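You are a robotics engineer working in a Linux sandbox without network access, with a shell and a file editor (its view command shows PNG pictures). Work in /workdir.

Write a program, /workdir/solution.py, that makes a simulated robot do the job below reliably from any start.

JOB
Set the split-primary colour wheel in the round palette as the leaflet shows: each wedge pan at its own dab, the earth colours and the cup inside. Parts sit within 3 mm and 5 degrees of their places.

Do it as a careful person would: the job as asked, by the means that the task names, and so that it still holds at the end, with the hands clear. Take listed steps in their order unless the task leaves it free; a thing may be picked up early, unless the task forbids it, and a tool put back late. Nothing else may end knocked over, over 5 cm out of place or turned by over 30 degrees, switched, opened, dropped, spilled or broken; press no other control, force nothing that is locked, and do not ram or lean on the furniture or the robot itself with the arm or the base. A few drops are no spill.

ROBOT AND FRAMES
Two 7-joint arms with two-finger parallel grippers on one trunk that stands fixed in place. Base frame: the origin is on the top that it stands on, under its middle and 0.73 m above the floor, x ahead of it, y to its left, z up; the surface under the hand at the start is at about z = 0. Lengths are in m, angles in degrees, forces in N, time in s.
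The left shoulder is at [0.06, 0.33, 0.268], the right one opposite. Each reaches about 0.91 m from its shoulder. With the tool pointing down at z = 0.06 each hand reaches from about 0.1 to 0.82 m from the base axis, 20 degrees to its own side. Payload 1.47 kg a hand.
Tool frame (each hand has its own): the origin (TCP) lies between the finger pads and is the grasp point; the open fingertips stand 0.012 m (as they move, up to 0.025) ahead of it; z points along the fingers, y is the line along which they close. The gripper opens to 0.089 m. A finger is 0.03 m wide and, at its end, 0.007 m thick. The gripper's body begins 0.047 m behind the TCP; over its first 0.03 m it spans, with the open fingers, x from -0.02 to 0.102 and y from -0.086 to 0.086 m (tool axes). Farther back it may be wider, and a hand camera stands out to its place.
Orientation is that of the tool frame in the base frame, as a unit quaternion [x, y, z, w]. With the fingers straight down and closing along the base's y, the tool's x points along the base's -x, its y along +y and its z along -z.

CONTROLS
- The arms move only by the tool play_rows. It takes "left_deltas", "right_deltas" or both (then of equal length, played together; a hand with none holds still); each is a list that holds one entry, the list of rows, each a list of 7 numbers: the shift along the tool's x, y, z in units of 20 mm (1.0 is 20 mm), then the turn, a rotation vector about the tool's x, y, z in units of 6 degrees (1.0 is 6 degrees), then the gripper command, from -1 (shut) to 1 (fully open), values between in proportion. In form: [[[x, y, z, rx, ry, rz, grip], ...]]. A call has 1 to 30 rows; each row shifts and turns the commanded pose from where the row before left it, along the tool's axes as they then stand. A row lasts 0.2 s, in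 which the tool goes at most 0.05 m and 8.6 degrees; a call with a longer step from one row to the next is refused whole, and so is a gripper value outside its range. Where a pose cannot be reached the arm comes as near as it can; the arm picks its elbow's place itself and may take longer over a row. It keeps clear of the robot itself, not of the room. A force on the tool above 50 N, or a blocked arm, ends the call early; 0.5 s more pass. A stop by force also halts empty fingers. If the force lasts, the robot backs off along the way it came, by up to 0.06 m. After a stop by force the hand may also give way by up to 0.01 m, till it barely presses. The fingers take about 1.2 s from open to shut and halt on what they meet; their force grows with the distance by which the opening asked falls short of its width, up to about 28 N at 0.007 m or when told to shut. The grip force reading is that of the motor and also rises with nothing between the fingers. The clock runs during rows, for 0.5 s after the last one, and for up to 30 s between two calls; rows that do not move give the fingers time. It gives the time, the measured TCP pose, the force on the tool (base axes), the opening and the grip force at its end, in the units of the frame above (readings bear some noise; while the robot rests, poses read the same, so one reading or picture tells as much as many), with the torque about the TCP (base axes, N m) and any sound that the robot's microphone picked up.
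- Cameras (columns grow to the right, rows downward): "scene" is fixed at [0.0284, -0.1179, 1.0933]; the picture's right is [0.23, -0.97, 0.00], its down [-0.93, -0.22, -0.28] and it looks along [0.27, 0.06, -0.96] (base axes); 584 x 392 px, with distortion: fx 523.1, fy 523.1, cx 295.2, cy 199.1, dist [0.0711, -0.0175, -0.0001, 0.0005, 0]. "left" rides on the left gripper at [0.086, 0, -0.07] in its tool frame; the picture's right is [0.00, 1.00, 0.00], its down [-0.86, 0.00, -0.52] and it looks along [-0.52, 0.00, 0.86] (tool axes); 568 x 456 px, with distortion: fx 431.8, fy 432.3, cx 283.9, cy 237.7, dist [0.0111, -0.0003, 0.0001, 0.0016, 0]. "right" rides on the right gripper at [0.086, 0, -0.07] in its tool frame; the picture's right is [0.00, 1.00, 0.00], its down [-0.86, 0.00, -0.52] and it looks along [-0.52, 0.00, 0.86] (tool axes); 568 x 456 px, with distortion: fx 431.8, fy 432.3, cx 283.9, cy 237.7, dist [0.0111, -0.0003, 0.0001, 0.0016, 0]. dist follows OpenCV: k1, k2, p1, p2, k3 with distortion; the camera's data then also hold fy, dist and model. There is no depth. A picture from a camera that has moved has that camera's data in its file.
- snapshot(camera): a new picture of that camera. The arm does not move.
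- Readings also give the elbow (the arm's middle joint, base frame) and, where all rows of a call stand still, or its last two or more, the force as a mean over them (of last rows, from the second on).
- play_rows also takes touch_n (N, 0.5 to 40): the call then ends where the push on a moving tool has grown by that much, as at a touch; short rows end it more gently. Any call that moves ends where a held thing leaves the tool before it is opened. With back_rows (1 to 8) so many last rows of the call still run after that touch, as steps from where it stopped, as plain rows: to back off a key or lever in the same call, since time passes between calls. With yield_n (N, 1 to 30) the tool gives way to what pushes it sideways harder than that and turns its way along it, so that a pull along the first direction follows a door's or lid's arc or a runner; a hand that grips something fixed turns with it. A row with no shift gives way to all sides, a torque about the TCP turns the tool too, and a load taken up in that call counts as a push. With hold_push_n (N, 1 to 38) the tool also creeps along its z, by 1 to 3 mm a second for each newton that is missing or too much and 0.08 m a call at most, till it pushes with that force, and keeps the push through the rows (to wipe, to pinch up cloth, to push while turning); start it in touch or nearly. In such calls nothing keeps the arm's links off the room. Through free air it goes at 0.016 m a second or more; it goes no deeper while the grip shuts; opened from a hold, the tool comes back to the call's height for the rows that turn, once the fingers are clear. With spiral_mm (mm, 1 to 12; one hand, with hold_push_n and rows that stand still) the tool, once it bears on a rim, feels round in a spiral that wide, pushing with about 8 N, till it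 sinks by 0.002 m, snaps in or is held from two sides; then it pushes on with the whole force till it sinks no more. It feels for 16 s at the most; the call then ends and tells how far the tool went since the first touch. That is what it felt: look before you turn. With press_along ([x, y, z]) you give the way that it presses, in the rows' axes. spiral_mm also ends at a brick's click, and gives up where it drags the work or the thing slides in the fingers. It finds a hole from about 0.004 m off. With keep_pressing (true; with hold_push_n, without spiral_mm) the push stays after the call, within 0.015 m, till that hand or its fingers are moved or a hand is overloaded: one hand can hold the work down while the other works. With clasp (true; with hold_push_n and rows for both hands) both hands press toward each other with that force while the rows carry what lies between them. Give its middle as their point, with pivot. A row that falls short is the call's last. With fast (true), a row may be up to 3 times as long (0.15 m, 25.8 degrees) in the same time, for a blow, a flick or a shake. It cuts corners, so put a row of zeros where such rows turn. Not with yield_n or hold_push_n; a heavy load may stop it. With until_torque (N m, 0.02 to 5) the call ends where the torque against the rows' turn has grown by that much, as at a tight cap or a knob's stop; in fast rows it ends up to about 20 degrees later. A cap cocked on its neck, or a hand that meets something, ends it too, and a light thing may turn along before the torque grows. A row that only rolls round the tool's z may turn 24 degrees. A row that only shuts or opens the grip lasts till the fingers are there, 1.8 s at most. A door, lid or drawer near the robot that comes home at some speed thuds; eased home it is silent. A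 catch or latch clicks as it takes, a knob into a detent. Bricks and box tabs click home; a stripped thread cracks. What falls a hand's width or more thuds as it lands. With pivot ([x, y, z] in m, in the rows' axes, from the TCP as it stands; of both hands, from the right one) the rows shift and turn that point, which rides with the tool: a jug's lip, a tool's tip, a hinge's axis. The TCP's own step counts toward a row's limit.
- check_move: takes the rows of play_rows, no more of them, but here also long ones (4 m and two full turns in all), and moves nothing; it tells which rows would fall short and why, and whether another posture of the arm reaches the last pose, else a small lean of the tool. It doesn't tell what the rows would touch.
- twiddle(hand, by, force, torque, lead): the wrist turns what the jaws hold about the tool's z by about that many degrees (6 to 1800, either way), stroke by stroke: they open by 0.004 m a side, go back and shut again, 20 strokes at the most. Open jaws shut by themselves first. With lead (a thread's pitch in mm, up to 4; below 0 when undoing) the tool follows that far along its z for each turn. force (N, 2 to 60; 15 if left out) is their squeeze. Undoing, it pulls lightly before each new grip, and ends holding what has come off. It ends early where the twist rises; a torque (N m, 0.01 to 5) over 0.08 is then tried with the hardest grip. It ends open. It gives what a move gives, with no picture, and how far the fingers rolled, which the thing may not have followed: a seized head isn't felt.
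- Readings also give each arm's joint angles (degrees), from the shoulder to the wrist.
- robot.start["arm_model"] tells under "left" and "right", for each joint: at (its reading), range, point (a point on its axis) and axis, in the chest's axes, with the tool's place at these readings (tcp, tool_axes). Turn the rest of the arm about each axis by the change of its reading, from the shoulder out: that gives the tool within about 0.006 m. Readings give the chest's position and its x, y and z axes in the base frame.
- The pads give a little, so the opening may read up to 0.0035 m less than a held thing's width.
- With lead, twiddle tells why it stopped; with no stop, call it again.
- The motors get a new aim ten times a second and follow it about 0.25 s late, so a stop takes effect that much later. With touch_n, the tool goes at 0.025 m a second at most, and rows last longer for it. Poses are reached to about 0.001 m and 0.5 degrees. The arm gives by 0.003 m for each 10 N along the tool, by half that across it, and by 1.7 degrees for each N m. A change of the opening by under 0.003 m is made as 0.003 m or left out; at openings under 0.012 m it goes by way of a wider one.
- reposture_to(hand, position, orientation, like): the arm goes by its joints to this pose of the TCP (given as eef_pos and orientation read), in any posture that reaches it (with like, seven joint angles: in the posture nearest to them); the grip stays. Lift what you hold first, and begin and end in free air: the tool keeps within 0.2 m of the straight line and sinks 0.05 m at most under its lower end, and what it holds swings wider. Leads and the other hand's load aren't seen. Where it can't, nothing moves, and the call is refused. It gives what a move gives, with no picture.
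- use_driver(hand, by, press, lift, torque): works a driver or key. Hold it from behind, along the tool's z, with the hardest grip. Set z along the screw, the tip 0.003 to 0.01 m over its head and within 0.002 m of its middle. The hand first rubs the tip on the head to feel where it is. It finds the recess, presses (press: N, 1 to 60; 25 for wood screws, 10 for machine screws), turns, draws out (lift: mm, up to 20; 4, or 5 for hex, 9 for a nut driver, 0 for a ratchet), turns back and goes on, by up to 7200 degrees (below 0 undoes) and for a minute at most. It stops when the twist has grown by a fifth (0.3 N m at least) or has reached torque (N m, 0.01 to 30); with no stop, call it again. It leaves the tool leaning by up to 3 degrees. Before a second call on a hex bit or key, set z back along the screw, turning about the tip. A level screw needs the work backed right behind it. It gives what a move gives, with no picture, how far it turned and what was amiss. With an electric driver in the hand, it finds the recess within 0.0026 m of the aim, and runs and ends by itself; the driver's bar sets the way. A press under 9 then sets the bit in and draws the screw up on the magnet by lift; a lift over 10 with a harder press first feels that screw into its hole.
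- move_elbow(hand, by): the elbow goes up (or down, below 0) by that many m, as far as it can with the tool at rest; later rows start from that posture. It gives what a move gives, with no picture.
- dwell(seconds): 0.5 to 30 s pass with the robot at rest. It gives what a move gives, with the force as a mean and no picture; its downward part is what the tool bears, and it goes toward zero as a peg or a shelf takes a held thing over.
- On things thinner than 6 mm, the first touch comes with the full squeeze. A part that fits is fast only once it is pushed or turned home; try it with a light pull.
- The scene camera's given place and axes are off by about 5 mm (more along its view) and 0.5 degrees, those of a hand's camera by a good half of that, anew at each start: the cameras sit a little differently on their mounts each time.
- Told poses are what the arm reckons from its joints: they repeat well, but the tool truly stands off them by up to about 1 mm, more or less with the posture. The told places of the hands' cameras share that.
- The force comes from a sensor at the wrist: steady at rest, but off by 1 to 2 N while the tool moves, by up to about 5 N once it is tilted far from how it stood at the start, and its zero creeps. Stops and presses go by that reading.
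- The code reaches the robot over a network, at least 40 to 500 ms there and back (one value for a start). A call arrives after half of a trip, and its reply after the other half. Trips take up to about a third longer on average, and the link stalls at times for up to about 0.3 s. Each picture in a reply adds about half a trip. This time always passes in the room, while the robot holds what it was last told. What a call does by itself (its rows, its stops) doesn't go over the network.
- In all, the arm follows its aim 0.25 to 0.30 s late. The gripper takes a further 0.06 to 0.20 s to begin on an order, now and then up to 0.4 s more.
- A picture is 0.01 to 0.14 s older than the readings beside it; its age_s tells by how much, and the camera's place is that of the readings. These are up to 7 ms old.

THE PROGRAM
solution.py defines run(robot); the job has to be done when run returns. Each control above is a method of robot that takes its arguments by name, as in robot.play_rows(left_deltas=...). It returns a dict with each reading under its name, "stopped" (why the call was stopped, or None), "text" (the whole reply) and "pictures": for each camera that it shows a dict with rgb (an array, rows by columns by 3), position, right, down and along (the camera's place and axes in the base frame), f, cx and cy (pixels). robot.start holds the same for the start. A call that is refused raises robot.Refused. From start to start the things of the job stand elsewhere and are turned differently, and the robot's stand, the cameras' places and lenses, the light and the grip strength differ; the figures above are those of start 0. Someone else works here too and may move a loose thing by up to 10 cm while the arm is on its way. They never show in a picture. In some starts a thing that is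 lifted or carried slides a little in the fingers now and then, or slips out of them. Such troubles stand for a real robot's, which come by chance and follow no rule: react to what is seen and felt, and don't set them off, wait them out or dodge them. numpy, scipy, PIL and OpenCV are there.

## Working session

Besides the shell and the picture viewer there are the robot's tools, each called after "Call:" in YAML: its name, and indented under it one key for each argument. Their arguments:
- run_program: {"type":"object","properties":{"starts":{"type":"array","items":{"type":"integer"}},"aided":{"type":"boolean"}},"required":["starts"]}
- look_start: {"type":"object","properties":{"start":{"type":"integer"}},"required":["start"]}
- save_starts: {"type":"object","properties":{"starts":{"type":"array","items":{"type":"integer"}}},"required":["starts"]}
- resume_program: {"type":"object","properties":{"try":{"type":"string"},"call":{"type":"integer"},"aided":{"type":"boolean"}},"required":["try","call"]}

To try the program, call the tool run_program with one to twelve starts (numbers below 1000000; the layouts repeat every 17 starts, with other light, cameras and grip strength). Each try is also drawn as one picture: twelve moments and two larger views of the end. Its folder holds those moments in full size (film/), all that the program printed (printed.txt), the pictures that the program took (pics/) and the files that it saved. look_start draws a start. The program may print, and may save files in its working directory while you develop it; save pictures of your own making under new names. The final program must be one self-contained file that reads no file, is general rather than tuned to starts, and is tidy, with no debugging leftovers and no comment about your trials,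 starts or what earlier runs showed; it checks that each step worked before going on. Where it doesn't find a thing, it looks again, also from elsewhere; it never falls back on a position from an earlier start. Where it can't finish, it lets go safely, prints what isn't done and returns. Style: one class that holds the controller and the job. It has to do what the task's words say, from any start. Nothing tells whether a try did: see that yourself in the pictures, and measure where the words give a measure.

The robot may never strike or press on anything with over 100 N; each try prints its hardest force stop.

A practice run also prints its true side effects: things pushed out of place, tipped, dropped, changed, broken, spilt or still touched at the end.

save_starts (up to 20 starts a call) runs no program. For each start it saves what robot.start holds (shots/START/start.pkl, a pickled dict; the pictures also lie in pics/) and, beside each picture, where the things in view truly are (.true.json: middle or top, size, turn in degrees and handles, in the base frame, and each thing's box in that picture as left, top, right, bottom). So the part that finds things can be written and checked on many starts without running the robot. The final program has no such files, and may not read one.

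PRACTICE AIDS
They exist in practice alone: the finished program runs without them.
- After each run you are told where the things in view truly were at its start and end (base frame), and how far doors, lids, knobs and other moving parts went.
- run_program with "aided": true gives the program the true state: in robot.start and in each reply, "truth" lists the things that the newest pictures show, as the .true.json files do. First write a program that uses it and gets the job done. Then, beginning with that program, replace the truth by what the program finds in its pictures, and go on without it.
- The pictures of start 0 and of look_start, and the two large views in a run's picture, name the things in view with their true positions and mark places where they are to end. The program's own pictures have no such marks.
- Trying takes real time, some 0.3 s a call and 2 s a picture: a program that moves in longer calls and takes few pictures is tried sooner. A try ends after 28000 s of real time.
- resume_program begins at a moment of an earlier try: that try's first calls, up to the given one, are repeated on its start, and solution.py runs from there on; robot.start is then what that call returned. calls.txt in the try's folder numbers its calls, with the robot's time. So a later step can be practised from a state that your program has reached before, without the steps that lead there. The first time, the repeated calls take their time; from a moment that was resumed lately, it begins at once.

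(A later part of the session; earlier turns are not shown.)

Call:
run_program:
  starts: [102,103,104,105,106,107,108,109,110]
  aided: false

```text
start 102: the program ran to its end; ended at 845 s after 482 calls; force stops 0; side effects: none; picture: runs/025_start102/film.png
truly, at the start (base frame, m): scarlet wedge pan middle [0.308, 0.327, 0.022], turned -118.0 degrees; mixed orange wedge pan middle [0.214, -0.239, 0.022], turned -82.0 degrees; gamboge wedge pan middle [0.452, 0.162, 0.022], turned -71.0 degrees; lemon yellow wedge pan middle [0.34, -0.333, 0.022], turned 178.0 degrees; mixed green wedge pan middle [0.245, 0.19, 0.022], turned -112.0 degrees; phthalo blue wedge pan middle [0.416, -0.49, 0.015], turned -179.0 degrees; ultramarine wedge pan middle [0.34, 0.227, 0.022], turned -52.0 degrees; mixed violet wedge pan middle [0.459, -0.236, 0.022], turned -63.0 degrees; permanent rose wedge pan middle [0.309, -0.467, 0.022], turned -171.0 degrees; yellow ochre round pan middle [0.34, 0.155, 0.022], turned -90.0 degrees; red sienna round pan middle [0.175, -0.333, 0.015], turned 95.0 degrees; raw umber round pan middle [0.437, 0.293, 0.022], turned 67.0 degrees; sap green round pan middle [0.34, -0.383, 0.022], turned -111.0 degrees; cool grey round pan middle [0.39, -0.208, 0.022], turned 148.0 degrees; steel dipper cup middle [0.435, -0.363, 0.032], turned -90.0 degrees; round palette middle [0.34, -0.045, 0.02], turned -90.0 degrees
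truly, at the end (base frame, m): scarlet wedge pan middle [0.429, -0.078, 0.03], turned -110.0 degrees; mixed orange wedge pan middle [0.388, -0.126, 0.03], turned -150.0 degrees; gamboge wedge pan middle [0.324, -0.138, 0.03], turned 170.0 degrees; lemon yellow wedge pan middle [0.268, -0.105, 0.03], turned 130.0 degrees; mixed green wedge pan middle [0.246, -0.045, 0.03], turned 90.0 degrees; phthalo blue wedge pan middle [0.268, 0.017, 0.03], turned 50.0 degrees; ultramarine wedge pan middle [0.324, 0.048, 0.03], turned 10.0 degrees; mixed violet wedge pan middle [0.388, 0.037, 0.03], turned -30.0 degrees; permanent rose wedge pan middle [0.429, -0.012, 0.03], turned -70.0 degrees; yellow ochre round pan middle [0.382, -0.07, 0.03], turned -90.0 degrees; red sienna round pan middle [0.34, -0.094, 0.03], turned 126.0 degrees; raw umber round pan middle [0.298, -0.069, 0.03], turned 68.0 degrees; sap green round pan middle [0.298, -0.02, 0.03], turned -97.0 degrees; indigo round pan middle [0.34, 0.004, 0.03], turned -131.0 degrees; cool grey round pan middle [0.382, -0.02, 0.03], turned 163.0 degrees; steel dipper cup middle [0.341, -0.045, 0.04], turned -72.0 degrees
The colour wheel is set.

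pics 79 cpu 48

start 103: the program ran to its end; ended at 944 s after 619 calls; force stops 0; side effects: none; picture: runs/025_start103/film.png
truly, at the start (base frame, m): scarlet wedge pan middle [0.364, 0.3, 0.022], turned 27.0 degrees; mixed orange wedge pan middle [0.227, -0.277, 0.022], turned 128.0 degrees; gamboge wedge pan middle [0.403, 0.109, 0.022], turned 130.0 degrees; lemon yellow wedge pan middle [0.316, -0.418, 0.022], turned 178.0 degrees; phthalo blue wedge pan middle [0.427, -0.497, 0.022], turned 77.0 degrees; ultramarine wedge pan middle [0.34, 0.193, 0.022], turned -3.0 degrees; mixed violet wedge pan middle [0.398, -0.291, 0.022], turned -80.0 degrees; permanent rose wedge pan middle [0.188, -0.493, 0.018], turned 60.0 degrees; yellow ochre round pan middle [0.34, 0.105, 0.022], turned -90.0 degrees; red sienna round pan middle [0.177, -0.376, 0.015], turned -91.0 degrees; raw umber round pan middle [0.438, 0.234, 0.022], turned 91.0 degrees; sap green round pan middle [0.287, -0.551, 0.015], turned -1.0 degrees; cool grey round pan middle [0.34, -0.295, 0.022], turned -90.0 degrees; steel dipper cup middle [0.468, -0.414, 0.032], turned 86.0 degrees; colour wheel leaflet middle [0.608, -0.168, 0.133], turned -90.0 degrees; round palette middle [0.34, -0.095, 0.02], turned -90.0 degrees
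truly, at the end (base frame, m): scarlet wedge pan middle [0.429, -0.126, 0.03], turned -110.0 degrees; mixed orange wedge pan middle [0.388, -0.176, 0.03], turned -150.0 degrees; gamboge wedge pan middle [0.324, -0.187, 0.03], turned 170.0 degrees; lemon yellow wedge pan middle [0.268, -0.155, 0.03], turned 130.0 degrees; mixed green wedge pan middle [0.246, -0.095, 0.03], turned 90.0 degrees; phthalo blue wedge pan middle [0.268, -0.034, 0.03], turned 50.0 degrees; ultramarine wedge pan middle [0.323, -0.001, 0.03], turned 10.0 degrees; mixed violet wedge pan middle [0.388, -0.013, 0.03], turned -30.0 degrees; permanent rose wedge pan middle [0.429, -0.062, 0.03], turned -70.0 degrees; yellow ochre round pan middle [0.382, -0.119, 0.03], turned -131.0 degrees; red sienna round pan middle [0.341, -0.143, 0.03], turned -80.0 degrees; raw umber round pan middle [0.298, -0.119, 0.03], turned 86.0 degrees; sap green round pan middle [0.298, -0.071, 0.03], turned 19.0 degrees; indigo round pan middle [0.341, -0.046, 0.03], turned -119.0 degrees; cool grey round pan middle [0.382, -0.07, 0.03], turned -90.0 degrees; steel dipper cup middle [0.341, -0.095, 0.04], turned 101.0 degrees
The colour wheel is set.

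pics 109 cpu 65

start 104: the program ran to its end; ended at 1074 s after 651 calls; force stops 0; side effects: none; picture: runs/025_start104/film.png
truly, at the start (base frame, m): scarlet wedge pan middle [0.318, 0.22, 0.022], turned 86.0 degrees; mixed orange wedge pan middle [0.229, -0.351, 0.022], turned 53.0 degrees; gamboge wedge pan middle [0.371, 0.023, 0.022], turned 27.0 degrees; lemon yellow wedge pan middle [0.303, -0.456, 0.022], turned -152.0 degrees; mixed green wedge pan middle [0.214, 0.029, 0.022], turned -176.0 degrees; phthalo blue wedge pan middle [0.417, -0.497, 0.022], turned -17.0 degrees; ultramarine wedge pan middle [0.258, 0.145, 0.022], turned -82.0 degrees; mixed violet wedge pan middle [0.384, -0.331, 0.022], turned 173.0 degrees; permanent rose wedge pan middle [0.151, -0.543, 0.022], turned -20.0 degrees; yellow ochre round pan middle [0.29, 0.055, 0.022], turned -90.0 degrees; red sienna round pan middle [0.204, -0.472, 0.022], turned 174.0 degrees; raw umber round pan middle [0.452, 0.198, 0.015], turned 90.0 degrees; sap green round pan middle [0.253, -0.554, 0.022], turned -93.0 degrees; cool grey round pan middle [0.29, -0.345, 0.022], turned -90.0 degrees; steel dipper cup middle [0.395, -0.388, 0.032], turned 23.0 degrees; colour wheel leaflet middle [0.552, -0.164, 0.133], turned -88.0 degrees
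truly, at the end (base frame, m): scarlet wedge pan middle [0.379, -0.178, 0.03], turned -110.0 degrees; mixed orange wedge pan middle [0.337, -0.227, 0.03], turned -150.0 degrees; gamboge wedge pan middle [0.273, -0.238, 0.03], turned 171.0 degrees; lemon yellow wedge pan middle [0.218, -0.206, 0.03], turned 130.0 degrees; mixed green wedge pan middle [0.196, -0.145, 0.03], turned 91.0 degrees; phthalo blue wedge pan middle [0.218, -0.084, 0.03], turned 50.0 degrees; ultramarine wedge pan middle [0.274, -0.052, 0.03], turned 10.0 degrees; mixed violet wedge pan middle [0.338, -0.063, 0.03], turned -30.0 degrees; permanent rose wedge pan middle [0.379, -0.113, 0.03], turned -70.0 degrees; yellow ochre round pan middle [0.333, -0.17, 0.03], turned -137.0 degrees; red sienna round pan middle [0.291, -0.194, 0.03], turned -178.0 degrees; raw umber round pan middle [0.248, -0.169, 0.03], turned 121.0 degrees; sap green round pan middle [0.248, -0.121, 0.03], turned 11.0 degrees; indigo round pan middle [0.29, -0.097, 0.03], turned 117.0 degrees; cool grey round pan middle [0.332, -0.12, 0.03], turned -89.0 degrees; steel dipper cup middle [0.29, -0.146, 0.04], turned 110.0 degrees
The colour wheel is set.

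pics 103 cpu 70

start 105: the program ran to its end; ended at 698 s after 436 calls; force stops 0; side effects: none; picture: runs/025_start105/film.png
truly, at the start (base frame, m): scarlet wedge pan middle [0.391, 0.337, 0.022], turned 165.0 degrees; mixed orange wedge pan middle [0.251, -0.21, 0.022], turned 170.0 degrees; gamboge wedge pan middle [0.432, 0.155, 0.022], turned 169.0 degrees; lemon yellow wedge pan middle [0.351, -0.365, 0.022], turned 113.0 degrees; phthalo blue wedge pan middle [0.478, -0.43, 0.022], turned -57.0 degrees; ultramarine wedge pan middle [0.371, 0.238, 0.022], turned 61.0 degrees; mixed violet wedge pan middle [0.447, -0.242, 0.022], turned -118.0 degrees; permanent rose wedge pan middle [0.242, -0.455, 0.022], turned -155.0 degrees; yellow ochre round pan middle [0.34, 0.167, 0.022], turned 105.0 degrees; red sienna round pan middle [0.281, -0.318, 0.022], turned 115.0 degrees; raw umber round pan middle [0.433, 0.259, 0.022], turned -93.0 degrees; sap green round pan middle [0.35, -0.445, 0.022], turned -146.0 degrees; cool grey round pan middle [0.335, -0.203, 0.022], turned 89.0 degrees; steel dipper cup middle [0.432, -0.333, 0.032], turned -90.0 degrees; round palette middle [0.34, -0.045, 0.02], turned -90.0 degrees; colour wheel board middle [0.34, -0.045, 0.006], turned -90.0 degrees
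truly, at the end (base frame, m): scarlet wedge pan middle [0.429, -0.078, 0.03], turned -110.0 degrees; mixed orange wedge pan middle [0.388, -0.127, 0.03], turned -150.0 degrees; gamboge wedge pan middle [0.324, -0.138, 0.03], turned 170.0 degrees; lemon yellow wedge pan middle [0.268, -0.106, 0.03], turned 130.0 degrees; mixed green wedge pan middle [0.245, -0.044, 0.03], turned 90.0 degrees; phthalo blue wedge pan middle [0.268, 0.015, 0.03], turned 50.0 degrees; ultramarine wedge pan middle [0.324, 0.048, 0.03], turned 10.0 degrees; mixed violet wedge pan middle [0.388, 0.037, 0.03], turned -30.0 degrees; permanent rose wedge pan middle [0.429, -0.013, 0.03], turned -70.0 degrees; yellow ochre round pan middle [0.382, -0.069, 0.03], turned 120.0 degrees; red sienna round pan middle [0.34, -0.094, 0.03], turned 129.0 degrees; raw umber round pan middle [0.297, -0.07, 0.03], turned 177.0 degrees; sap green round pan middle [0.298, -0.021, 0.03], turned 4.0 degrees; indigo round pan middle [0.34, 0.003, 0.03], turned -44.0 degrees; cool grey round pan middle [0.383, -0.02, 0.03], turned 88.0 degrees; steel dipper cup middle [0.34, -0.045, 0.04], turned -3.0 degrees
The colour wheel is set.

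pics 73 cpu 44

start 106: the program ran to its end; ended at 803 s after 458 calls; force stops 0; side effects: none; picture: runs/025_start106/film.png
truly, at the start (base frame, m): scarlet wedge pan middle [0.364, 0.348, 0.022], turned -42.0 degrees; mixed orange wedge pan middle [0.248, -0.245, 0.022], turned 8.0 degrees; gamboge wedge pan middle [0.465, 0.135, 0.022], turned -71.0 degrees; lemon yellow wedge pan middle [0.352, -0.315, 0.022], turned 0.0 degrees; mixed green wedge pan middle [0.258, 0.141, 0.022], turned -56.0 degrees; phthalo blue wedge pan middle [0.453, -0.461, 0.022], turned -143.0 degrees; ultramarine wedge pan middle [0.327, 0.219, 0.022], turned -12.0 degrees; mixed violet wedge pan middle [0.432, -0.245, 0.022], turned 0.0 degrees; permanent rose wedge pan middle [0.258, -0.46, 0.022], turned -148.0 degrees; yellow ochre round pan middle [0.377, 0.131, 0.022], turned 162.0 degrees; red sienna round pan middle [0.26, -0.317, 0.022], turned 163.0 degrees; raw umber round pan middle [0.476, 0.287, 0.022], turned 92.0 degrees; sap green round pan middle [0.314, -0.379, 0.022], turned 4.0 degrees; indigo round pan middle [0.186, 0.239, 0.015], turned 51.0 degrees; cool grey round pan middle [0.34, -0.245, 0.022], turned -90.0 degrees; steel dipper cup middle [0.462, -0.326, 0.032], turned -25.0 degrees
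truly, at the end (base frame, m): scarlet wedge pan middle [0.43, -0.077, 0.03], turned -110.0 degrees; mixed orange wedge pan middle [0.387, -0.126, 0.03], turned -151.0 degrees; gamboge wedge pan middle [0.324, -0.138, 0.03], turned 170.0 degrees; lemon yellow wedge pan middle [0.268, -0.106, 0.03], turned 130.0 degrees; mixed green wedge pan middle [0.246, -0.045, 0.03], turned 90.0 degrees; phthalo blue wedge pan middle [0.268, 0.016, 0.03], turned 50.0 degrees; ultramarine wedge pan middle [0.323, 0.048, 0.03], turned 10.0 degrees; mixed violet wedge pan middle [0.387, 0.037, 0.03], turned -30.0 degrees; permanent rose wedge pan middle [0.429, -0.013, 0.03], turned -70.0 degrees; yellow ochre round pan middle [0.383, -0.07, 0.03], turned 118.0 degrees; red sienna round pan middle [0.341, -0.094, 0.03], turned 148.0 degrees; raw umber round pan middle [0.298, -0.069, 0.03], turned -12.0 degrees; sap green round pan middle [0.297, -0.021, 0.03], turned 4.0 degrees; indigo round pan middle [0.341, 0.003, 0.03], turned 77.0 degrees; cool grey round pan middle [0.383, -0.02, 0.03], turned -105.0 degrees; steel dipper cup middle [0.341, -0.045, 0.04], turned -10.0 degrees
The colour wheel is set.

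pics 77 cpu 48

start 107: the program ran to its end; ended at 776 s after 507 calls; force stops 0; side effects: none; picture: runs/025_start107/film.png
truly, at the start (base frame, m): scarlet wedge pan middle [0.354, 0.42, 0.022], turned -106.0 degrees; mixed orange wedge pan middle [0.233, -0.122, 0.022], turned -134.0 degrees; gamboge wedge pan middle [0.39, 0.234, 0.022], turned 98.0 degrees; lemon yellow wedge pan middle [0.36, -0.277, 0.022], turned 177.0 degrees; mixed green wedge pan middle [0.234, 0.281, 0.022], turned -145.0 degrees; phthalo blue wedge pan middle [0.429, -0.374, 0.022], turned 136.0 degrees; ultramarine wedge pan middle [0.34, 0.343, 0.022], turned -3.0 degrees; mixed violet wedge pan middle [0.465, -0.164, 0.022], turned -106.0 degrees; permanent rose wedge pan middle [0.206, -0.325, 0.022], turned -149.0 degrees; yellow ochre round pan middle [0.34, 0.255, 0.022], turned -90.0 degrees; red sienna round pan middle [0.188, -0.205, 0.016], turned 63.0 degrees; raw umber round pan middle [0.423, 0.382, 0.022], turned 118.0 degrees; sap green round pan middle [0.348, -0.397, 0.015], turned -1.0 degrees; indigo round pan middle [0.163, 0.394, 0.01], turned 105.0 degrees; cool grey round pan middle [0.355, -0.104, 0.022], turned -160.0 degrees; steel dipper cup middle [0.474, -0.242, 0.032], turned -109.0 degrees
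truly, at the end (base frame, m): scarlet wedge pan middle [0.429, 0.023, 0.03], turned -110.0 degrees; mixed orange wedge pan middle [0.388, -0.027, 0.03], turned -150.0 degrees; gamboge wedge pan middle [0.324, -0.038, 0.03], turned 170.0 degrees; lemon yellow wedge pan middle [0.268, -0.006, 0.03], turned 130.0 degrees; mixed green wedge pan middle [0.246, 0.054, 0.03], turned 90.0 degrees; phthalo blue wedge pan middle [0.268, 0.116, 0.03], turned 50.0 degrees; ultramarine wedge pan middle [0.324, 0.148, 0.03], turned 10.0 degrees; mixed violet wedge pan middle [0.387, 0.137, 0.03], turned -30.0 degrees; permanent rose wedge pan middle [0.429, 0.087, 0.03], turned -70.0 degrees; yellow ochre round pan middle [0.382, 0.03, 0.03], turned -91.0 degrees; red sienna round pan middle [0.339, 0.006, 0.03], turned 100.0 degrees; raw umber round pan middle [0.298, 0.03, 0.03], turned -1.0 degrees; sap green round pan middle [0.298, 0.079, 0.03], turned 27.0 degrees; indigo round pan middle [0.341, 0.103, 0.03], turned 83.0 degrees; cool grey round pan middle [0.382, 0.079, 0.03], turned -117.0 degrees; steel dipper cup middle [0.34, 0.055, 0.04], turned -35.0 degrees
The colour wheel is set.

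pics 86 cpu 53

start 108: the program ran to its end; ended at 747 s after 497 calls; force stops 0; side effects: none; picture: runs/025_start108/film.png
truly, at the start (base frame, m): scarlet wedge pan middle [0.398, 0.161, 0.022], turned 157.0 degrees; mixed orange wedge pan middle [0.239, -0.414, 0.022], turned 41.0 degrees; gamboge wedge pan middle [0.429, -0.013, 0.022], turned -66.0 degrees; lemon yellow wedge pan middle [0.339, -0.506, 0.022], turned 89.0 degrees; mixed green wedge pan middle [0.208, -0.003, 0.022], turned -161.0 degrees; phthalo blue wedge pan middle [0.452, -0.568, 0.022], turned 124.0 degrees; ultramarine wedge pan middle [0.315, 0.078, 0.022], turned -75.0 degrees; mixed violet wedge pan middle [0.452, -0.359, 0.022], turned 165.0 degrees; permanent rose wedge pan middle [0.249, -0.591, 0.022], turned 175.0 degrees; yellow ochre round pan middle [0.345, -0.026, 0.022], turned 127.0 degrees; red sienna round pan middle [0.205, -0.498, 0.022], turned 176.0 degrees; raw umber round pan middle [0.445, 0.089, 0.022], turned -74.0 degrees; sap green round pan middle [0.329, -0.647, 0.015], turned -2.0 degrees; indigo round pan middle [0.247, 0.066, 0.022], turned -52.0 degrees; cool grey round pan middle [0.38, -0.405, 0.022], turned 164.0 degrees; steel dipper cup middle [0.405, -0.493, 0.032], turned -31.0 degrees
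truly, at the end (base frame, m): scarlet wedge pan middle [0.429, -0.226, 0.03], turned -110.0 degrees; mixed orange wedge pan middle [0.388, -0.276, 0.03], turned -150.0 degrees; gamboge wedge pan middle [0.324, -0.288, 0.03], turned 170.0 degrees; lemon yellow wedge pan middle [0.268, -0.256, 0.03], turned 130.0 degrees; mixed green wedge pan middle [0.246, -0.195, 0.03], turned 90.0 degrees; phthalo blue wedge pan middle [0.268, -0.134, 0.03], turned 50.0 degrees; ultramarine wedge pan middle [0.324, -0.102, 0.03], turned 10.0 degrees; mixed violet wedge pan middle [0.387, -0.113, 0.03], turned -30.0 degrees; permanent rose wedge pan middle [0.43, -0.163, 0.03], turned -70.0 degrees; yellow ochre round pan middle [0.383, -0.219, 0.03], turned 83.0 degrees; red sienna round pan middle [0.341, -0.243, 0.03], turned -109.0 degrees; raw umber round pan middle [0.298, -0.219, 0.03], turned -45.0 degrees; sap green round pan middle [0.298, -0.171, 0.03], turned -64.0 degrees; indigo round pan middle [0.341, -0.146, 0.03], turned -96.0 degrees; cool grey round pan middle [0.383, -0.17, 0.03], turned -166.0 degrees; steel dipper cup middle [0.341, -0.195, 0.04], turned -2.0 degrees
The colour wheel is set.

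pics 82 cpu 50

start 109: the program ran to its end; ended at 980 s after 570 calls; force stops 0; side effects: none; picture: runs/025_start109/film.png
truly, at the start (base frame, m): scarlet wedge pan middle [0.284, 0.459, 0.022], turned 52.0 degrees; mixed orange wedge pan middle [0.217, -0.108, 0.022], turned -175.0 degrees; gamboge wedge pan middle [0.432, 0.255, 0.022], turned 169.0 degrees; lemon yellow wedge pan middle [0.31, -0.224, 0.022], turned -91.0 degrees; mixed green wedge pan middle [0.248, 0.255, 0.022], turned 170.0 degrees; phthalo blue wedge pan middle [0.368, -0.325, 0.022], turned 83.0 degrees; ultramarine wedge pan middle [0.365, 0.333, 0.022], turned -2.0 degrees; mixed violet wedge pan middle [0.4, -0.159, 0.022], turned 110.0 degrees; permanent rose wedge pan middle [0.261, -0.297, 0.022], turned 88.0 degrees; yellow ochre round pan middle [0.34, 0.255, 0.022], turned -90.0 degrees; red sienna round pan middle [0.259, -0.207, 0.022], turned 46.0 degrees; raw umber round pan middle [0.502, 0.322, 0.015], turned -87.0 degrees; sap green round pan middle [0.275, -0.402, 0.015], turned -4.0 degrees; indigo round pan middle [0.206, 0.381, 0.022], turned 11.0 degrees; cool grey round pan middle [0.337, -0.116, 0.022], turned -173.0 degrees; steel dipper cup middle [0.432, -0.233, 0.032], turned -90.0 degrees
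truly, at the end (base frame, m): scarlet wedge pan middle [0.43, 0.023, 0.03], turned -110.0 degrees; mixed orange wedge pan middle [0.387, -0.027, 0.03], turned -150.0 degrees; gamboge wedge pan middle [0.324, -0.038, 0.03], turned 170.0 degrees; lemon yellow wedge pan middle [0.268, -0.005, 0.03], turned 130.0 degrees; mixed green wedge pan middle [0.246, 0.055, 0.03], turned 90.0 degrees; phthalo blue wedge pan middle [0.268, 0.116, 0.03], turned 50.0 degrees; ultramarine wedge pan middle [0.323, 0.148, 0.03], turned 10.0 degrees; mixed violet wedge pan middle [0.388, 0.137, 0.03], turned -30.0 degrees; permanent rose wedge pan middle [0.43, 0.087, 0.03], turned -70.0 degrees; yellow ochre round pan middle [0.383, 0.031, 0.03], turned -90.0 degrees; red sienna round pan middle [0.341, 0.007, 0.03], turned 37.0 degrees; raw umber round pan middle [0.298, 0.03, 0.03], turned 124.0 degrees; sap green round pan middle [0.298, 0.08, 0.03], turned -117.0 degrees; indigo round pan middle [0.34, 0.103, 0.03], turned 146.0 degrees; cool grey round pan middle [0.382, 0.08, 0.03], turned -127.0 degrees; steel dipper cup middle [0.341, 0.055, 0.04], turned -89.0 degrees
The colour wheel is set.

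pics 101 cpu 53

start 110: the program ran to its end; ended at 782 s after 518 calls; force stops 0; side effects: none; picture: runs/025_start110/film.png
truly, at the start (base frame, m): scarlet wedge pan middle [0.328, 0.356, 0.022], turned 36.0 degrees; mixed orange wedge pan middle [0.279, -0.228, 0.022], turned -17.0 degrees; gamboge wedge pan middle [0.413, 0.139, 0.022], turned -155.0 degrees; lemon yellow wedge pan middle [0.34, -0.333, 0.022], turned 178.0 degrees; mixed green wedge pan middle [0.26, 0.142, 0.022], turned 174.0 degrees; phthalo blue wedge pan middle [0.388, -0.461, 0.022], turned 41.0 degrees; ultramarine wedge pan middle [0.314, 0.235, 0.022], turned 145.0 degrees; mixed violet wedge pan middle [0.432, -0.245, 0.022], turned 0.0 degrees; permanent rose wedge pan middle [0.191, -0.428, 0.019], turned 113.0 degrees; yellow ochre round pan middle [0.34, 0.155, 0.022], turned -90.0 degrees; red sienna round pan middle [0.214, -0.339, 0.022], turned -95.0 degrees; raw umber round pan middle [0.492, 0.219, 0.016], turned -163.0 degrees; sap green round pan middle [0.32, -0.387, 0.022], turned -35.0 degrees; cool grey round pan middle [0.354, -0.218, 0.022], turned 139.0 degrees; steel dipper cup middle [0.479, -0.369, 0.032], turned 81.0 degrees; colour wheel leaflet middle [0.607, -0.046, 0.133], turned -90.0 degrees
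truly, at the end (base frame, m): scarlet wedge pan middle [0.428, -0.077, 0.03], turned -110.0 degrees; mixed orange wedge pan middle [0.388, -0.126, 0.03], turned -150.0 degrees; gamboge wedge pan middle [0.324, -0.138, 0.03], turned 170.0 degrees; lemon yellow wedge pan middle [0.267, -0.106, 0.03], turned 130.0 degrees; mixed green wedge pan middle [0.245, -0.046, 0.03], turned 90.0 degrees; phthalo blue wedge pan middle [0.268, 0.016, 0.03], turned 50.0 degrees; ultramarine wedge pan middle [0.323, 0.048, 0.03], turned 10.0 degrees; mixed violet wedge pan middle [0.387, 0.037, 0.03], turned -30.0 degrees; permanent rose wedge pan middle [0.429, -0.012, 0.03], turned -70.0 degrees; yellow ochre round pan middle [0.382, -0.069, 0.03], turned -132.0 degrees; red sienna round pan middle [0.341, -0.093, 0.03], turned 143.0 degrees; raw umber round pan middle [0.298, -0.069, 0.03], turned -180.0 degrees; sap green round pan middle [0.298, -0.021, 0.03], turned 86.0 degrees; indigo round pan middle [0.341, 0.003, 0.03], turned -170.0 degrees; cool grey round pan middle [0.382, -0.021, 0.03], turned 139.0 degrees; steel dipper cup middle [0.34, -0.045, 0.04], turned 162.0 degrees
The colour wheel is set.

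pics 86 cpu 54
```

Call:
run_program:
  starts: [111,112,113,114,115,116,117,118]
  aided: false

```text
start 111: the program ran to its end; ended at 642 s after 464 calls; force stops 0; side effects: none; picture: runs/026_start111/film.png
truly, at the start (base frame, m): scarlet wedge pan middle [0.34, 0.331, 0.022], turned 173.0 degrees; mixed orange wedge pan middle [0.276, -0.226, 0.022], turned -51.0 degrees; gamboge wedge pan middle [0.432, 0.155, 0.022], turned 169.0 degrees; lemon yellow wedge pan middle [0.34, -0.333, 0.022], turned 178.0 degrees; mixed green wedge pan middle [0.22, 0.184, 0.022], turned 93.0 degrees; phthalo blue wedge pan middle [0.411, -0.47, 0.022], turned 149.0 degrees; ultramarine wedge pan middle [0.34, 0.243, 0.022], turned -3.0 degrees; mixed violet wedge pan middle [0.432, -0.245, 0.022], turned 0.0 degrees; permanent rose wedge pan middle [0.313, -0.47, 0.022], turned -80.0 degrees; yellow ochre round pan middle [0.339, 0.174, 0.022], turned -45.0 degrees; red sienna round pan middle [0.217, -0.313, 0.022], turned -125.0 degrees; raw umber round pan middle [0.416, 0.21, 0.022], turned 19.0 degrees; sap green round pan middle [0.354, -0.392, 0.022], turned -27.0 degrees; indigo round pan middle [0.179, 0.271, 0.01], turned 179.0 degrees; cool grey round pan middle [0.34, -0.245, 0.022], turned -90.0 degrees; steel dipper cup middle [0.47, -0.341, 0.032], turned -72.0 degrees
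truly, at the end (base frame, m): scarlet wedge pan middle [0.428, -0.077, 0.03], turned -110.0 degrees; mixed orange wedge pan middle [0.388, -0.127, 0.03], turned -150.0 degrees; gamboge wedge pan middle [0.324, -0.138, 0.03], turned 170.0 degrees; lemon yellow wedge pan middle [0.267, -0.106, 0.03], turned 130.0 degrees; mixed green wedge pan middle [0.245, -0.045, 0.03], turned 90.0 degrees; phthalo blue wedge pan middle [0.267, 0.016, 0.03], turned 50.0 degrees; ultramarine wedge pan middle [0.323, 0.048, 0.03], turned 10.0 degrees; mixed violet wedge pan middle [0.387, 0.037, 0.03], turned -30.0 degrees; permanent rose wedge pan middle [0.428, -0.012, 0.03], turned -70.0 degrees; yellow ochre round pan middle [0.382, -0.07, 0.03], turned -103.0 degrees; red sienna round pan middle [0.34, -0.093, 0.03], turned 68.0 degrees; raw umber round pan middle [0.298, -0.07, 0.03], turned 4.0 degrees; sap green round pan middle [0.297, -0.021, 0.03], turned 93.0 degrees; indigo round pan middle [0.34, 0.004, 0.03], turned -45.0 degrees; cool grey round pan middle [0.382, -0.02, 0.03], turned -46.0 degrees; steel dipper cup middle [0.339, -0.045, 0.04], turned -42.0 degrees
The colour wheel is set.

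pics 73 cpu 42

start 112: the program ran to its end; ended at 798 s after 537 calls; force stops 0; side effects: none; picture: runs/026_start112/film.png
truly, at the start (base frame, m): scarlet wedge pan middle [0.279, 0.292, 0.022], turned 125.0 degrees; mixed orange wedge pan middle [0.253, -0.289, 0.022], turned -89.0 degrees; gamboge wedge pan middle [0.382, 0.105, 0.022], turned 169.0 degrees; lemon yellow wedge pan middle [0.288, -0.37, 0.022], turned 148.0 degrees; phthalo blue wedge pan middle [0.44, -0.535, 0.015], turned 50.0 degrees; ultramarine wedge pan middle [0.275, 0.191, 0.022], turned -12.0 degrees; mixed violet wedge pan middle [0.396, -0.276, 0.022], turned -134.0 degrees; permanent rose wedge pan middle [0.141, -0.453, 0.019], turned -177.0 degrees; yellow ochre round pan middle [0.29, 0.105, 0.022], turned -90.0 degrees; red sienna round pan middle [0.17, -0.362, 0.022], turned -147.0 degrees; raw umber round pan middle [0.382, 0.166, 0.022], turned 120.0 degrees; sap green round pan middle [0.276, -0.444, 0.022], turned -157.0 degrees; cool grey round pan middle [0.312, -0.255, 0.022], turned -13.0 degrees; steel dipper cup middle [0.421, -0.382, 0.032], turned -159.0 degrees; colour wheel leaflet middle [0.56, -0.055, 0.133], turned -90.0 degrees; round palette middle [0.29, -0.095, 0.02], turned -90.0 degrees
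truly, at the end (base frame, m): scarlet wedge pan middle [0.379, -0.128, 0.03], turned -110.0 degrees; mixed orange wedge pan middle [0.337, -0.177, 0.03], turned -150.0 degrees; gamboge wedge pan middle [0.274, -0.189, 0.03], turned 170.0 degrees; lemon yellow wedge pan middle [0.217, -0.156, 0.03], turned 130.0 degrees; mixed green wedge pan middle [0.195, -0.096, 0.03], turned 90.0 degrees; phthalo blue wedge pan middle [0.218, -0.034, 0.03], turned 50.0 degrees; ultramarine wedge pan middle [0.273, -0.002, 0.03], turned 10.0 degrees; mixed violet wedge pan middle [0.337, -0.013, 0.03], turned -30.0 degrees; permanent rose wedge pan middle [0.379, -0.063, 0.03], turned -70.0 degrees; yellow ochre round pan middle [0.332, -0.12, 0.03], turned -133.0 degrees; red sienna round pan middle [0.29, -0.144, 0.03], turned -4.0 degrees; raw umber round pan middle [0.247, -0.119, 0.03], turned 120.0 degrees; sap green round pan middle [0.248, -0.07, 0.03], turned -142.0 degrees; indigo round pan middle [0.29, -0.047, 0.03], turned 57.0 degrees; cool grey round pan middle [0.332, -0.071, 0.03], turned 1.0 degrees; steel dipper cup middle [0.29, -0.095, 0.04], turned -54.0 degrees
The colour wheel is set.

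pics 89 cpu 65

start 113: the program ran to its end; ended at 1237 s after 800 calls; force stops 0; side effects: none; picture: runs/026_start113/film.png
truly, at the start (base frame, m): scarlet wedge pan middle [0.338, 0.457, 0.022], turned -26.0 degrees; mixed orange wedge pan middle [0.188, -0.108, 0.019], turned 15.0 degrees; gamboge wedge pan middle [0.412, 0.245, 0.022], turned -133.0 degrees; lemon yellow wedge pan middle [0.384, -0.206, 0.022], turned -154.0 degrees; mixed green wedge pan middle [0.172, 0.298, 0.016], turned 87.0 degrees; phthalo blue wedge pan middle [0.419, -0.363, 0.022], turned 123.0 degrees; ultramarine wedge pan middle [0.308, 0.362, 0.022], turned 99.0 degrees; mixed violet wedge pan middle [0.458, -0.13, 0.022], turned -92.0 degrees; permanent rose wedge pan middle [0.214, -0.342, 0.022], turned 46.0 degrees; yellow ochre round pan middle [0.334, 0.219, 0.022], turned 179.0 degrees; red sienna round pan middle [0.226, -0.166, 0.022], turned -14.0 degrees; raw umber round pan middle [0.474, 0.395, 0.022], turned 31.0 degrees; sap green round pan middle [0.317, -0.357, 0.022], turned 167.0 degrees; indigo round pan middle [0.234, 0.383, 0.022], turned -38.0 degrees; cool grey round pan middle [0.378, -0.108, 0.022], turned -40.0 degrees; steel dipper cup middle [0.534, -0.205, 0.018], turned 100.0 degrees
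truly, at the end (base frame, m): scarlet wedge pan middle [0.429, 0.023, 0.03], turned -110.0 degrees; mixed orange wedge pan middle [0.388, -0.026, 0.03], turned -150.0 degrees; gamboge wedge pan middle [0.323, -0.038, 0.03], turned 170.0 degrees; lemon yellow wedge pan middle [0.267, -0.006, 0.03], turned 130.0 degrees; mixed green wedge pan middle [0.245, 0.056, 0.03], turned 90.0 degrees; phthalo blue wedge pan middle [0.267, 0.116, 0.03], turned 50.0 degrees; ultramarine wedge pan middle [0.323, 0.148, 0.03], turned 10.0 degrees; mixed violet wedge pan middle [0.387, 0.137, 0.03], turned -30.0 degrees; permanent rose wedge pan middle [0.428, 0.088, 0.03], turned -70.0 degrees; yellow ochre round pan middle [0.382, 0.031, 0.03], turned -165.0 degrees; red sienna round pan middle [0.339, 0.006, 0.03], turned -13.0 degrees; raw umber round pan middle [0.298, 0.031, 0.03], turned -88.0 degrees; sap green round pan middle [0.297, 0.08, 0.03], turned -74.0 degrees; indigo round pan middle [0.34, 0.104, 0.03], turned 96.0 degrees; cool grey round pan middle [0.382, 0.08, 0.03], turned 18.0 degrees; steel dipper cup middle [0.34, 0.055, 0.04], turned -146.0 degrees
The colour wheel is set.

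pics 158 cpu 139

start 114: the program ran to its end; ended at 790 s after 487 calls; force stops 0; side effects: none; picture: runs/026_start114/film.png
truly, at the start (base frame, m): scarlet wedge pan middle [0.313, 0.328, 0.022], turned -45.0 degrees; mixed orange wedge pan middle [0.292, -0.241, 0.022], turned -92.0 degrees; gamboge wedge pan middle [0.414, 0.173, 0.022], turned -169.0 degrees; lemon yellow wedge pan middle [0.395, -0.342, 0.022], turned -94.0 degrees; phthalo blue wedge pan middle [0.475, -0.436, 0.022], turned 102.0 degrees; ultramarine wedge pan middle [0.34, 0.243, 0.022], turned -3.0 degrees; mixed violet wedge pan middle [0.447, -0.225, 0.022], turned 87.0 degrees; permanent rose wedge pan middle [0.268, -0.472, 0.022], turned -97.0 degrees; yellow ochre round pan middle [0.34, 0.155, 0.022], turned -90.0 degrees; red sienna round pan middle [0.174, -0.306, 0.015], turned -87.0 degrees; raw umber round pan middle [0.427, 0.295, 0.022], turned 3.0 degrees; sap green round pan middle [0.35, -0.459, 0.022], turned 21.0 degrees; cool grey round pan middle [0.364, -0.219, 0.022], turned 112.0 degrees; steel dipper cup middle [0.455, -0.302, 0.032], turned 35.0 degrees; round palette middle [0.34, -0.045, 0.02], turned -90.0 degrees; colour wheel board middle [0.34, -0.045, 0.006], turned -90.0 degrees
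truly, at the end (base frame, m): scarlet wedge pan middle [0.429, -0.078, 0.03], turned -110.0 degrees; mixed orange wedge pan middle [0.388, -0.126, 0.03], turned -150.0 degrees; gamboge wedge pan middle [0.323, -0.138, 0.03], turned 170.0 degrees; lemon yellow wedge pan middle [0.268, -0.106, 0.03], turned 130.0 degrees; mixed green wedge pan middle [0.245, -0.044, 0.03], turned 90.0 degrees; phthalo blue wedge pan middle [0.267, 0.016, 0.03], turned 50.0 degrees; ultramarine wedge pan middle [0.323, 0.048, 0.03], turned 10.0 degrees; mixed violet wedge pan middle [0.387, 0.037, 0.03], turned -30.0 degrees; permanent rose wedge pan middle [0.429, -0.012, 0.03], turned -70.0 degrees; yellow ochre round pan middle [0.382, -0.07, 0.03], turned -90.0 degrees; red sienna round pan middle [0.34, -0.094, 0.03], turned 42.0 degrees; raw umber round pan middle [0.298, -0.069, 0.03], turned -118.0 degrees; sap green round pan middle [0.298, -0.02, 0.03], turned 179.0 degrees; indigo round pan middle [0.341, 0.004, 0.03], turned -124.0 degrees; cool grey round pan middle [0.382, -0.021, 0.03], turned 112.0 degrees; steel dipper cup middle [0.34, -0.044, 0.04], turned 109.0 degrees
The colour wheel is set.

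pics 82 cpu 49

start 115: the program ran to its end; ended at 799 s after 510 calls; force stops 0; side effects: none; picture: runs/026_start115/film.png
truly, at the start (base frame, m): scarlet wedge pan middle [0.309, 0.399, 0.022], turned 78.0 degrees; mixed orange wedge pan middle [0.19, -0.163, 0.019], turned 30.0 degrees; gamboge wedge pan middle [0.432, 0.255, 0.022], turned 169.0 degrees; lemon yellow wedge pan middle [0.296, -0.224, 0.022], turned -40.0 degrees; mixed green wedge pan middle [0.281, 0.246, 0.022], turned 135.0 degrees; phthalo blue wedge pan middle [0.464, -0.338, 0.022], turned 27.0 degrees; ultramarine wedge pan middle [0.377, 0.359, 0.022], turned -79.0 degrees; mixed violet wedge pan middle [0.407, -0.13, 0.022], turned 171.0 degrees; permanent rose wedge pan middle [0.212, -0.333, 0.022], turned 77.0 degrees; yellow ochre round pan middle [0.356, 0.234, 0.022], turned -59.0 degrees; red sienna round pan middle [0.223, -0.255, 0.022], turned 5.0 degrees; raw umber round pan middle [0.493, 0.378, 0.015], turned 35.0 degrees; sap green round pan middle [0.308, -0.396, 0.015], turned 178.0 degrees; indigo round pan middle [0.186, 0.364, 0.015], turned 86.0 degrees; cool grey round pan middle [0.33, -0.115, 0.022], turned -174.0 degrees; steel dipper cup middle [0.449, -0.243, 0.032], turned 36.0 degrees
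truly, at the end (base frame, m): scarlet wedge pan middle [0.428, 0.023, 0.03], turned -110.0 degrees; mixed orange wedge pan middle [0.387, -0.027, 0.03], turned -150.0 degrees; gamboge wedge pan middle [0.324, -0.038, 0.03], turned 170.0 degrees; lemon yellow wedge pan middle [0.267, -0.006, 0.03], turned 130.0 degrees; mixed green wedge pan middle [0.245, 0.055, 0.03], turned 90.0 degrees; phthalo blue wedge pan middle [0.268, 0.116, 0.03], turned 50.0 degrees; ultramarine wedge pan middle [0.323, 0.148, 0.03], turned 10.0 degrees; mixed violet wedge pan middle [0.387, 0.137, 0.03], turned -30.0 degrees; permanent rose wedge pan middle [0.429, 0.087, 0.03], turned -70.0 degrees; yellow ochre round pan middle [0.383, 0.03, 0.03], turned -103.0 degrees; red sienna round pan middle [0.34, 0.007, 0.03], turned 108.0 degrees; raw umber round pan middle [0.298, 0.03, 0.03], turned -72.0 degrees; sap green round pan middle [0.298, 0.079, 0.03], turned -102.0 degrees; indigo round pan middle [0.34, 0.103, 0.03], turned 66.0 degrees; cool grey round pan middle [0.382, 0.079, 0.03], turned -142.0 degrees; steel dipper cup middle [0.339, 0.055, 0.04], turned 95.0 degrees
The colour wheel is set.

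pics 86 cpu 56

start 116: the program ran to its end; ended at 667 s after 441 calls; force stops 0; side effects: none; picture: runs/026_start116/film.png
truly, at the start (base frame, m): scarlet wedge pan middle [0.358, 0.304, 0.022], turned 159.0 degrees; mixed orange wedge pan middle [0.248, -0.245, 0.022], turned 8.0 degrees; gamboge wedge pan middle [0.432, 0.155, 0.022], turned 169.0 degrees; lemon yellow wedge pan middle [0.34, -0.333, 0.022], turned 178.0 degrees; mixed green wedge pan middle [0.233, 0.148, 0.022], turned 43.0 degrees; phthalo blue wedge pan middle [0.494, -0.398, 0.015], turned 90.0 degrees; ultramarine wedge pan middle [0.34, 0.243, 0.022], turned -3.0 degrees; mixed violet wedge pan middle [0.432, -0.245, 0.022], turned 0.0 degrees; permanent rose wedge pan middle [0.246, -0.439, 0.022], turned -31.0 degrees; yellow ochre round pan middle [0.34, 0.155, 0.022], turned -90.0 degrees; red sienna round pan middle [0.267, -0.373, 0.022], turned 104.0 degrees; raw umber round pan middle [0.432, 0.243, 0.022], turned -90.0 degrees; sap green round pan middle [0.33, -0.391, 0.022], turned -99.0 degrees; indigo round pan middle [0.149, 0.22, 0.01], turned 143.0 degrees; cool grey round pan middle [0.351, -0.214, 0.022], turned -129.0 degrees; steel dipper cup middle [0.415, -0.347, 0.032], turned -35.0 degrees
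truly, at the end (base frame, m): scarlet wedge pan middle [0.429, -0.078, 0.03], turned -110.0 degrees; mixed orange wedge pan middle [0.387, -0.126, 0.03], turned -150.0 degrees; gamboge wedge pan middle [0.324, -0.138, 0.03], turned 170.0 degrees; lemon yellow wedge pan middle [0.268, -0.105, 0.03], turned 130.0 degrees; mixed green wedge pan middle [0.246, -0.044, 0.03], turned 90.0 degrees; phthalo blue wedge pan middle [0.267, 0.016, 0.03], turned 50.0 degrees; ultramarine wedge pan middle [0.323, 0.049, 0.03], turned 10.0 degrees; mixed violet wedge pan middle [0.387, 0.037, 0.03], turned -30.0 degrees; permanent rose wedge pan middle [0.429, -0.012, 0.03], turned -70.0 degrees; yellow ochre round pan middle [0.382, -0.069, 0.03], turned -89.0 degrees; red sienna round pan middle [0.34, -0.093, 0.03], turned 177.0 degrees; raw umber round pan middle [0.298, -0.069, 0.03], turned -90.0 degrees; sap green round pan middle [0.298, -0.021, 0.03], turned -41.0 degrees; indigo round pan middle [0.34, 0.004, 0.03], turned 144.0 degrees; cool grey round pan middle [0.382, -0.02, 0.03], turned -131.0 degrees; steel dipper cup middle [0.34, -0.044, 0.04], turned 54.0 degrees
The colour wheel is set.

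pics 73 cpu 43

start 117: the program ran to its end; ended at 946 s after 507 calls; force stops 0; side effects: none; picture: runs/026_start117/film.png
truly, at the start (base frame, m): scarlet wedge pan middle [0.374, 0.433, 0.022], turned 31.0 degrees; mixed orange wedge pan middle [0.263, -0.125, 0.022], turned -151.0 degrees; gamboge wedge pan middle [0.432, 0.255, 0.022], turned 169.0 degrees; lemon yellow wedge pan middle [0.368, -0.209, 0.022], turned 92.0 degrees; mixed green wedge pan middle [0.221, 0.23, 0.022], turned -43.0 degrees; phthalo blue wedge pan middle [0.404, -0.322, 0.022], turned 150.0 degrees; ultramarine wedge pan middle [0.374, 0.331, 0.022], turned 88.0 degrees; mixed violet wedge pan middle [0.432, -0.145, 0.022], turned 0.0 degrees; permanent rose wedge pan middle [0.201, -0.253, 0.022], turned 8.0 degrees; yellow ochre round pan middle [0.357, 0.224, 0.022], turned -31.0 degrees; red sienna round pan middle [0.266, -0.199, 0.022], turned -173.0 degrees; raw umber round pan middle [0.462, 0.327, 0.022], turned 7.0 degrees; sap green round pan middle [0.315, -0.342, 0.022], turned -87.0 degrees; cool grey round pan middle [0.36, -0.116, 0.022], turned 176.0 degrees; steel dipper cup middle [0.471, -0.205, 0.032], turned -57.0 degrees; round palette middle [0.34, 0.055, 0.02], turned -90.0 degrees
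truly, at the end (base frame, m): scarlet wedge pan middle [0.43, 0.023, 0.03], turned -110.0 degrees; mixed orange wedge pan middle [0.387, -0.027, 0.03], turned -150.0 degrees; gamboge wedge pan middle [0.324, -0.038, 0.03], turned 170.0 degrees; lemon yellow wedge pan middle [0.268, -0.006, 0.03], turned 130.0 degrees; mixed green wedge pan middle [0.246, 0.055, 0.03], turned 90.0 degrees; phthalo blue wedge pan middle [0.268, 0.115, 0.03], turned 50.0 degrees; ultramarine wedge pan middle [0.324, 0.148, 0.03], turned 10.0 degrees; mixed violet wedge pan middle [0.387, 0.137, 0.03], turned -30.0 degrees; permanent rose wedge pan middle [0.429, 0.088, 0.03], turned -70.0 degrees; yellow ochre round pan middle [0.382, 0.031, 0.03], turned -14.0 degrees; red sienna round pan middle [0.34, 0.007, 0.03], turned 169.0 degrees; raw umber round pan middle [0.297, 0.03, 0.03], turned -1.0 degrees; sap green round pan middle [0.297, 0.08, 0.03], turned -86.0 degrees; indigo round pan middle [0.341, 0.103, 0.03], turned -31.0 degrees; cool grey round pan middle [0.382, 0.08, 0.03], turned -139.0 degrees; steel dipper cup middle [0.341, 0.055, 0.04], turned -42.0 degrees
The colour wheel is set.

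pics 85 cpu 53

start 118: the program ran to its end; ended at 688 s after 442 calls; force stops 0; side effects: none; picture: runs/026_start118/film.png
truly, at the start (base frame, m): scarlet wedge pan middle [0.286, 0.359, 0.022], turned 145.0 degrees; mixed orange wedge pan middle [0.236, -0.274, 0.022], turned 47.0 degrees; gamboge wedge pan middle [0.382, 0.155, 0.022], turned 169.0 degrees; lemon yellow wedge pan middle [0.304, -0.356, 0.022], turned 15.0 degrees; mixed green wedge pan middle [0.194, 0.139, 0.022], turned 54.0 degrees; phthalo blue wedge pan middle [0.356, -0.46, 0.022], turned 148.0 degrees; ultramarine wedge pan middle [0.33, 0.25, 0.022], turned -71.0 degrees; mixed violet wedge pan middle [0.382, -0.245, 0.022], turned 0.0 degrees; permanent rose wedge pan middle [0.221, -0.49, 0.015], turned 176.0 degrees; yellow ochre round pan middle [0.283, 0.136, 0.022], turned 144.0 degrees; red sienna round pan middle [0.207, -0.399, 0.022], turned -87.0 degrees; raw umber round pan middle [0.398, 0.273, 0.022], turned -67.0 degrees; sap green round pan middle [0.29, -0.421, 0.022], turned -90.0 degrees; indigo round pan middle [0.215, 0.291, 0.022], turned -64.0 degrees; cool grey round pan middle [0.285, -0.208, 0.022], turned 176.0 degrees; steel dipper cup middle [0.413, -0.36, 0.032], turned 11.0 degrees
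truly, at the end (base frame, m): scarlet wedge pan middle [0.379, -0.078, 0.03], turned -110.0 degrees; mixed orange wedge pan middle [0.338, -0.126, 0.03], turned -150.0 degrees; gamboge wedge pan middle [0.273, -0.138, 0.03], turned 170.0 degrees; lemon yellow wedge pan middle [0.218, -0.105, 0.03], turned 130.0 degrees; mixed green wedge pan middle [0.195, -0.045, 0.03], turned 90.0 degrees; phthalo blue wedge pan middle [0.218, 0.017, 0.03], turned 50.0 degrees; ultramarine wedge pan middle [0.274, 0.048, 0.03], turned 10.0 degrees; mixed violet wedge pan middle [0.337, 0.037, 0.03], turned -30.0 degrees; permanent rose wedge pan middle [0.379, -0.012, 0.03], turned -70.0 degrees; yellow ochre round pan middle [0.332, -0.069, 0.03], turned 144.0 degrees; red sienna round pan middle [0.29, -0.094, 0.03], turned 107.0 degrees; raw umber round pan middle [0.248, -0.069, 0.03], turned -67.0 degrees; sap green round pan middle [0.248, -0.02, 0.03], turned -61.0 degrees; indigo round pan middle [0.29, 0.004, 0.03], turned 57.0 degrees; cool grey round pan middle [0.332, -0.02, 0.03], turned -139.0 degrees; steel dipper cup middle [0.291, -0.045, 0.04], turned 118.0 degrees
The colour wheel is set.

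pics 69 cpu 45
```

```bash
cd /workdir && for r in runs/025* runs/026*; do echo "== $r $(grep -c 'forget.*still_held' $r/trace.txt) slips"; grep -E "NEAR|STOP|LEANT|NO TRAVEL|NO LOOK|SHOVE|SOUND|CHECK|None cpu|forget.*(confirm|review|pick|handle)|pal False" $r/trace.txt | cut -c1-150 | head -12; done
```

```text
== runs/025_start102 0 slips
== runs/025_start103 2 slips
 184 #28 STOP play_rows 111 stopped in row 5 (left hand): the held thing left the tool; the commanded pose is now the measured one [0.4382, 0.234, 0.0
 217 #32 forget raw umber pick
 439 #55 STOP play_rows 279 stopped in row 7 (right hand): the held thing left the tool; the commanded pose is now the measured one [0.2868, -0.5622, 
== runs/025_start104 0 slips
== runs/025_start105 0 slips
== runs/025_start106 0 slips
 223 #24 forget yellow ochre pick
== runs/025_start107 0 slips
== runs/025_start108 0 slips
== runs/025_start109 0 slips
 291 #35 forget red sienna pick
 896 #89   pal False q0.43 [0. 0. 0.]
 937 #94   pal False q0.41 [0. 0. 0.]
 946 #96   pal False q0.41 [0. 0. 0.]
== runs/025_start110 0 slips
 409 #44 forget steel cup pick
== runs/026_start111 0 slips
 127 #18 forget raw umber pick
== runs/026_start112 0 slips
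 623 #67 PLAN mixed green 26.3 None cpu 0.6
 623 #67 SHOVE mixed green ('right', array([141.5,  21.8,  29.1, 141.5,  81.8,  29.1]), 45.0) cpu 1.5
== runs/026_start113 0 slips
 290 #37 forget cool grey pick
 709 #80 PLAN mixed green 86.9 None cpu 0.5
 709 #80 SHOVE mixed green ('left', array([178.5, 356.9,  28.6, 178.5, 296.9,  28.6]), 30.0) cpu 6.6
 763 #89 PLAN mixed green 87.1 None cpu 0.5
 763 #89 SHOVE mixed green ('left', array([178.3, 356.5,  28.1, 178.3, 296.5,  28.1]), 30.0) cpu 7.4
 815 #98 PLAN mixed green 92.2 None cpu 0.6
 815 #98 SHOVE mixed green ('left', array([177.5, 359.5,  26.7, 177.5, 299.5,  26.7]), 30.0) cpu 8.1
 872 #107 PLAN mixed green 91.3 None cpu 0.5
 872 #107 SHOVE mixed green ('left', array([177.4, 359.7,  27. , 177.4, 299.7,  27. ]), 30.0) cpu 6.1
 924 #116 PLAN mixed green 91.8 None cpu 0.6
 924 #116 SHOVE mixed green ('left', array([177.5, 359.6,  27.1, 177.5, 299.6,  27.1]), 30.0) cpu 8.4
== runs/026_start114 0 slips
 174 #23 forget raw umber pick
== runs/026_start115 0 slips
== runs/026_start116 0 slips
== runs/026_start117 2 slips
 167 #18 STOP play_rows 75 stopped in row 5 (left hand): the held thing left the tool; the commanded pose is now the measured one [0.4623, 0.3277, 0.0
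 203 #22 STOP play_rows 94 stopped in row 6 (left hand): the held thing left the tool; the commanded pose is now the measured one [0.4636, 0.3284, 0.1
== runs/026_start118 0 slips
  42 #5 NEAR reposture_to 26 left gap 0.013 [113.2, -67.8, -23.3, 137.8, -23.4, 100.0, -53.5]
```

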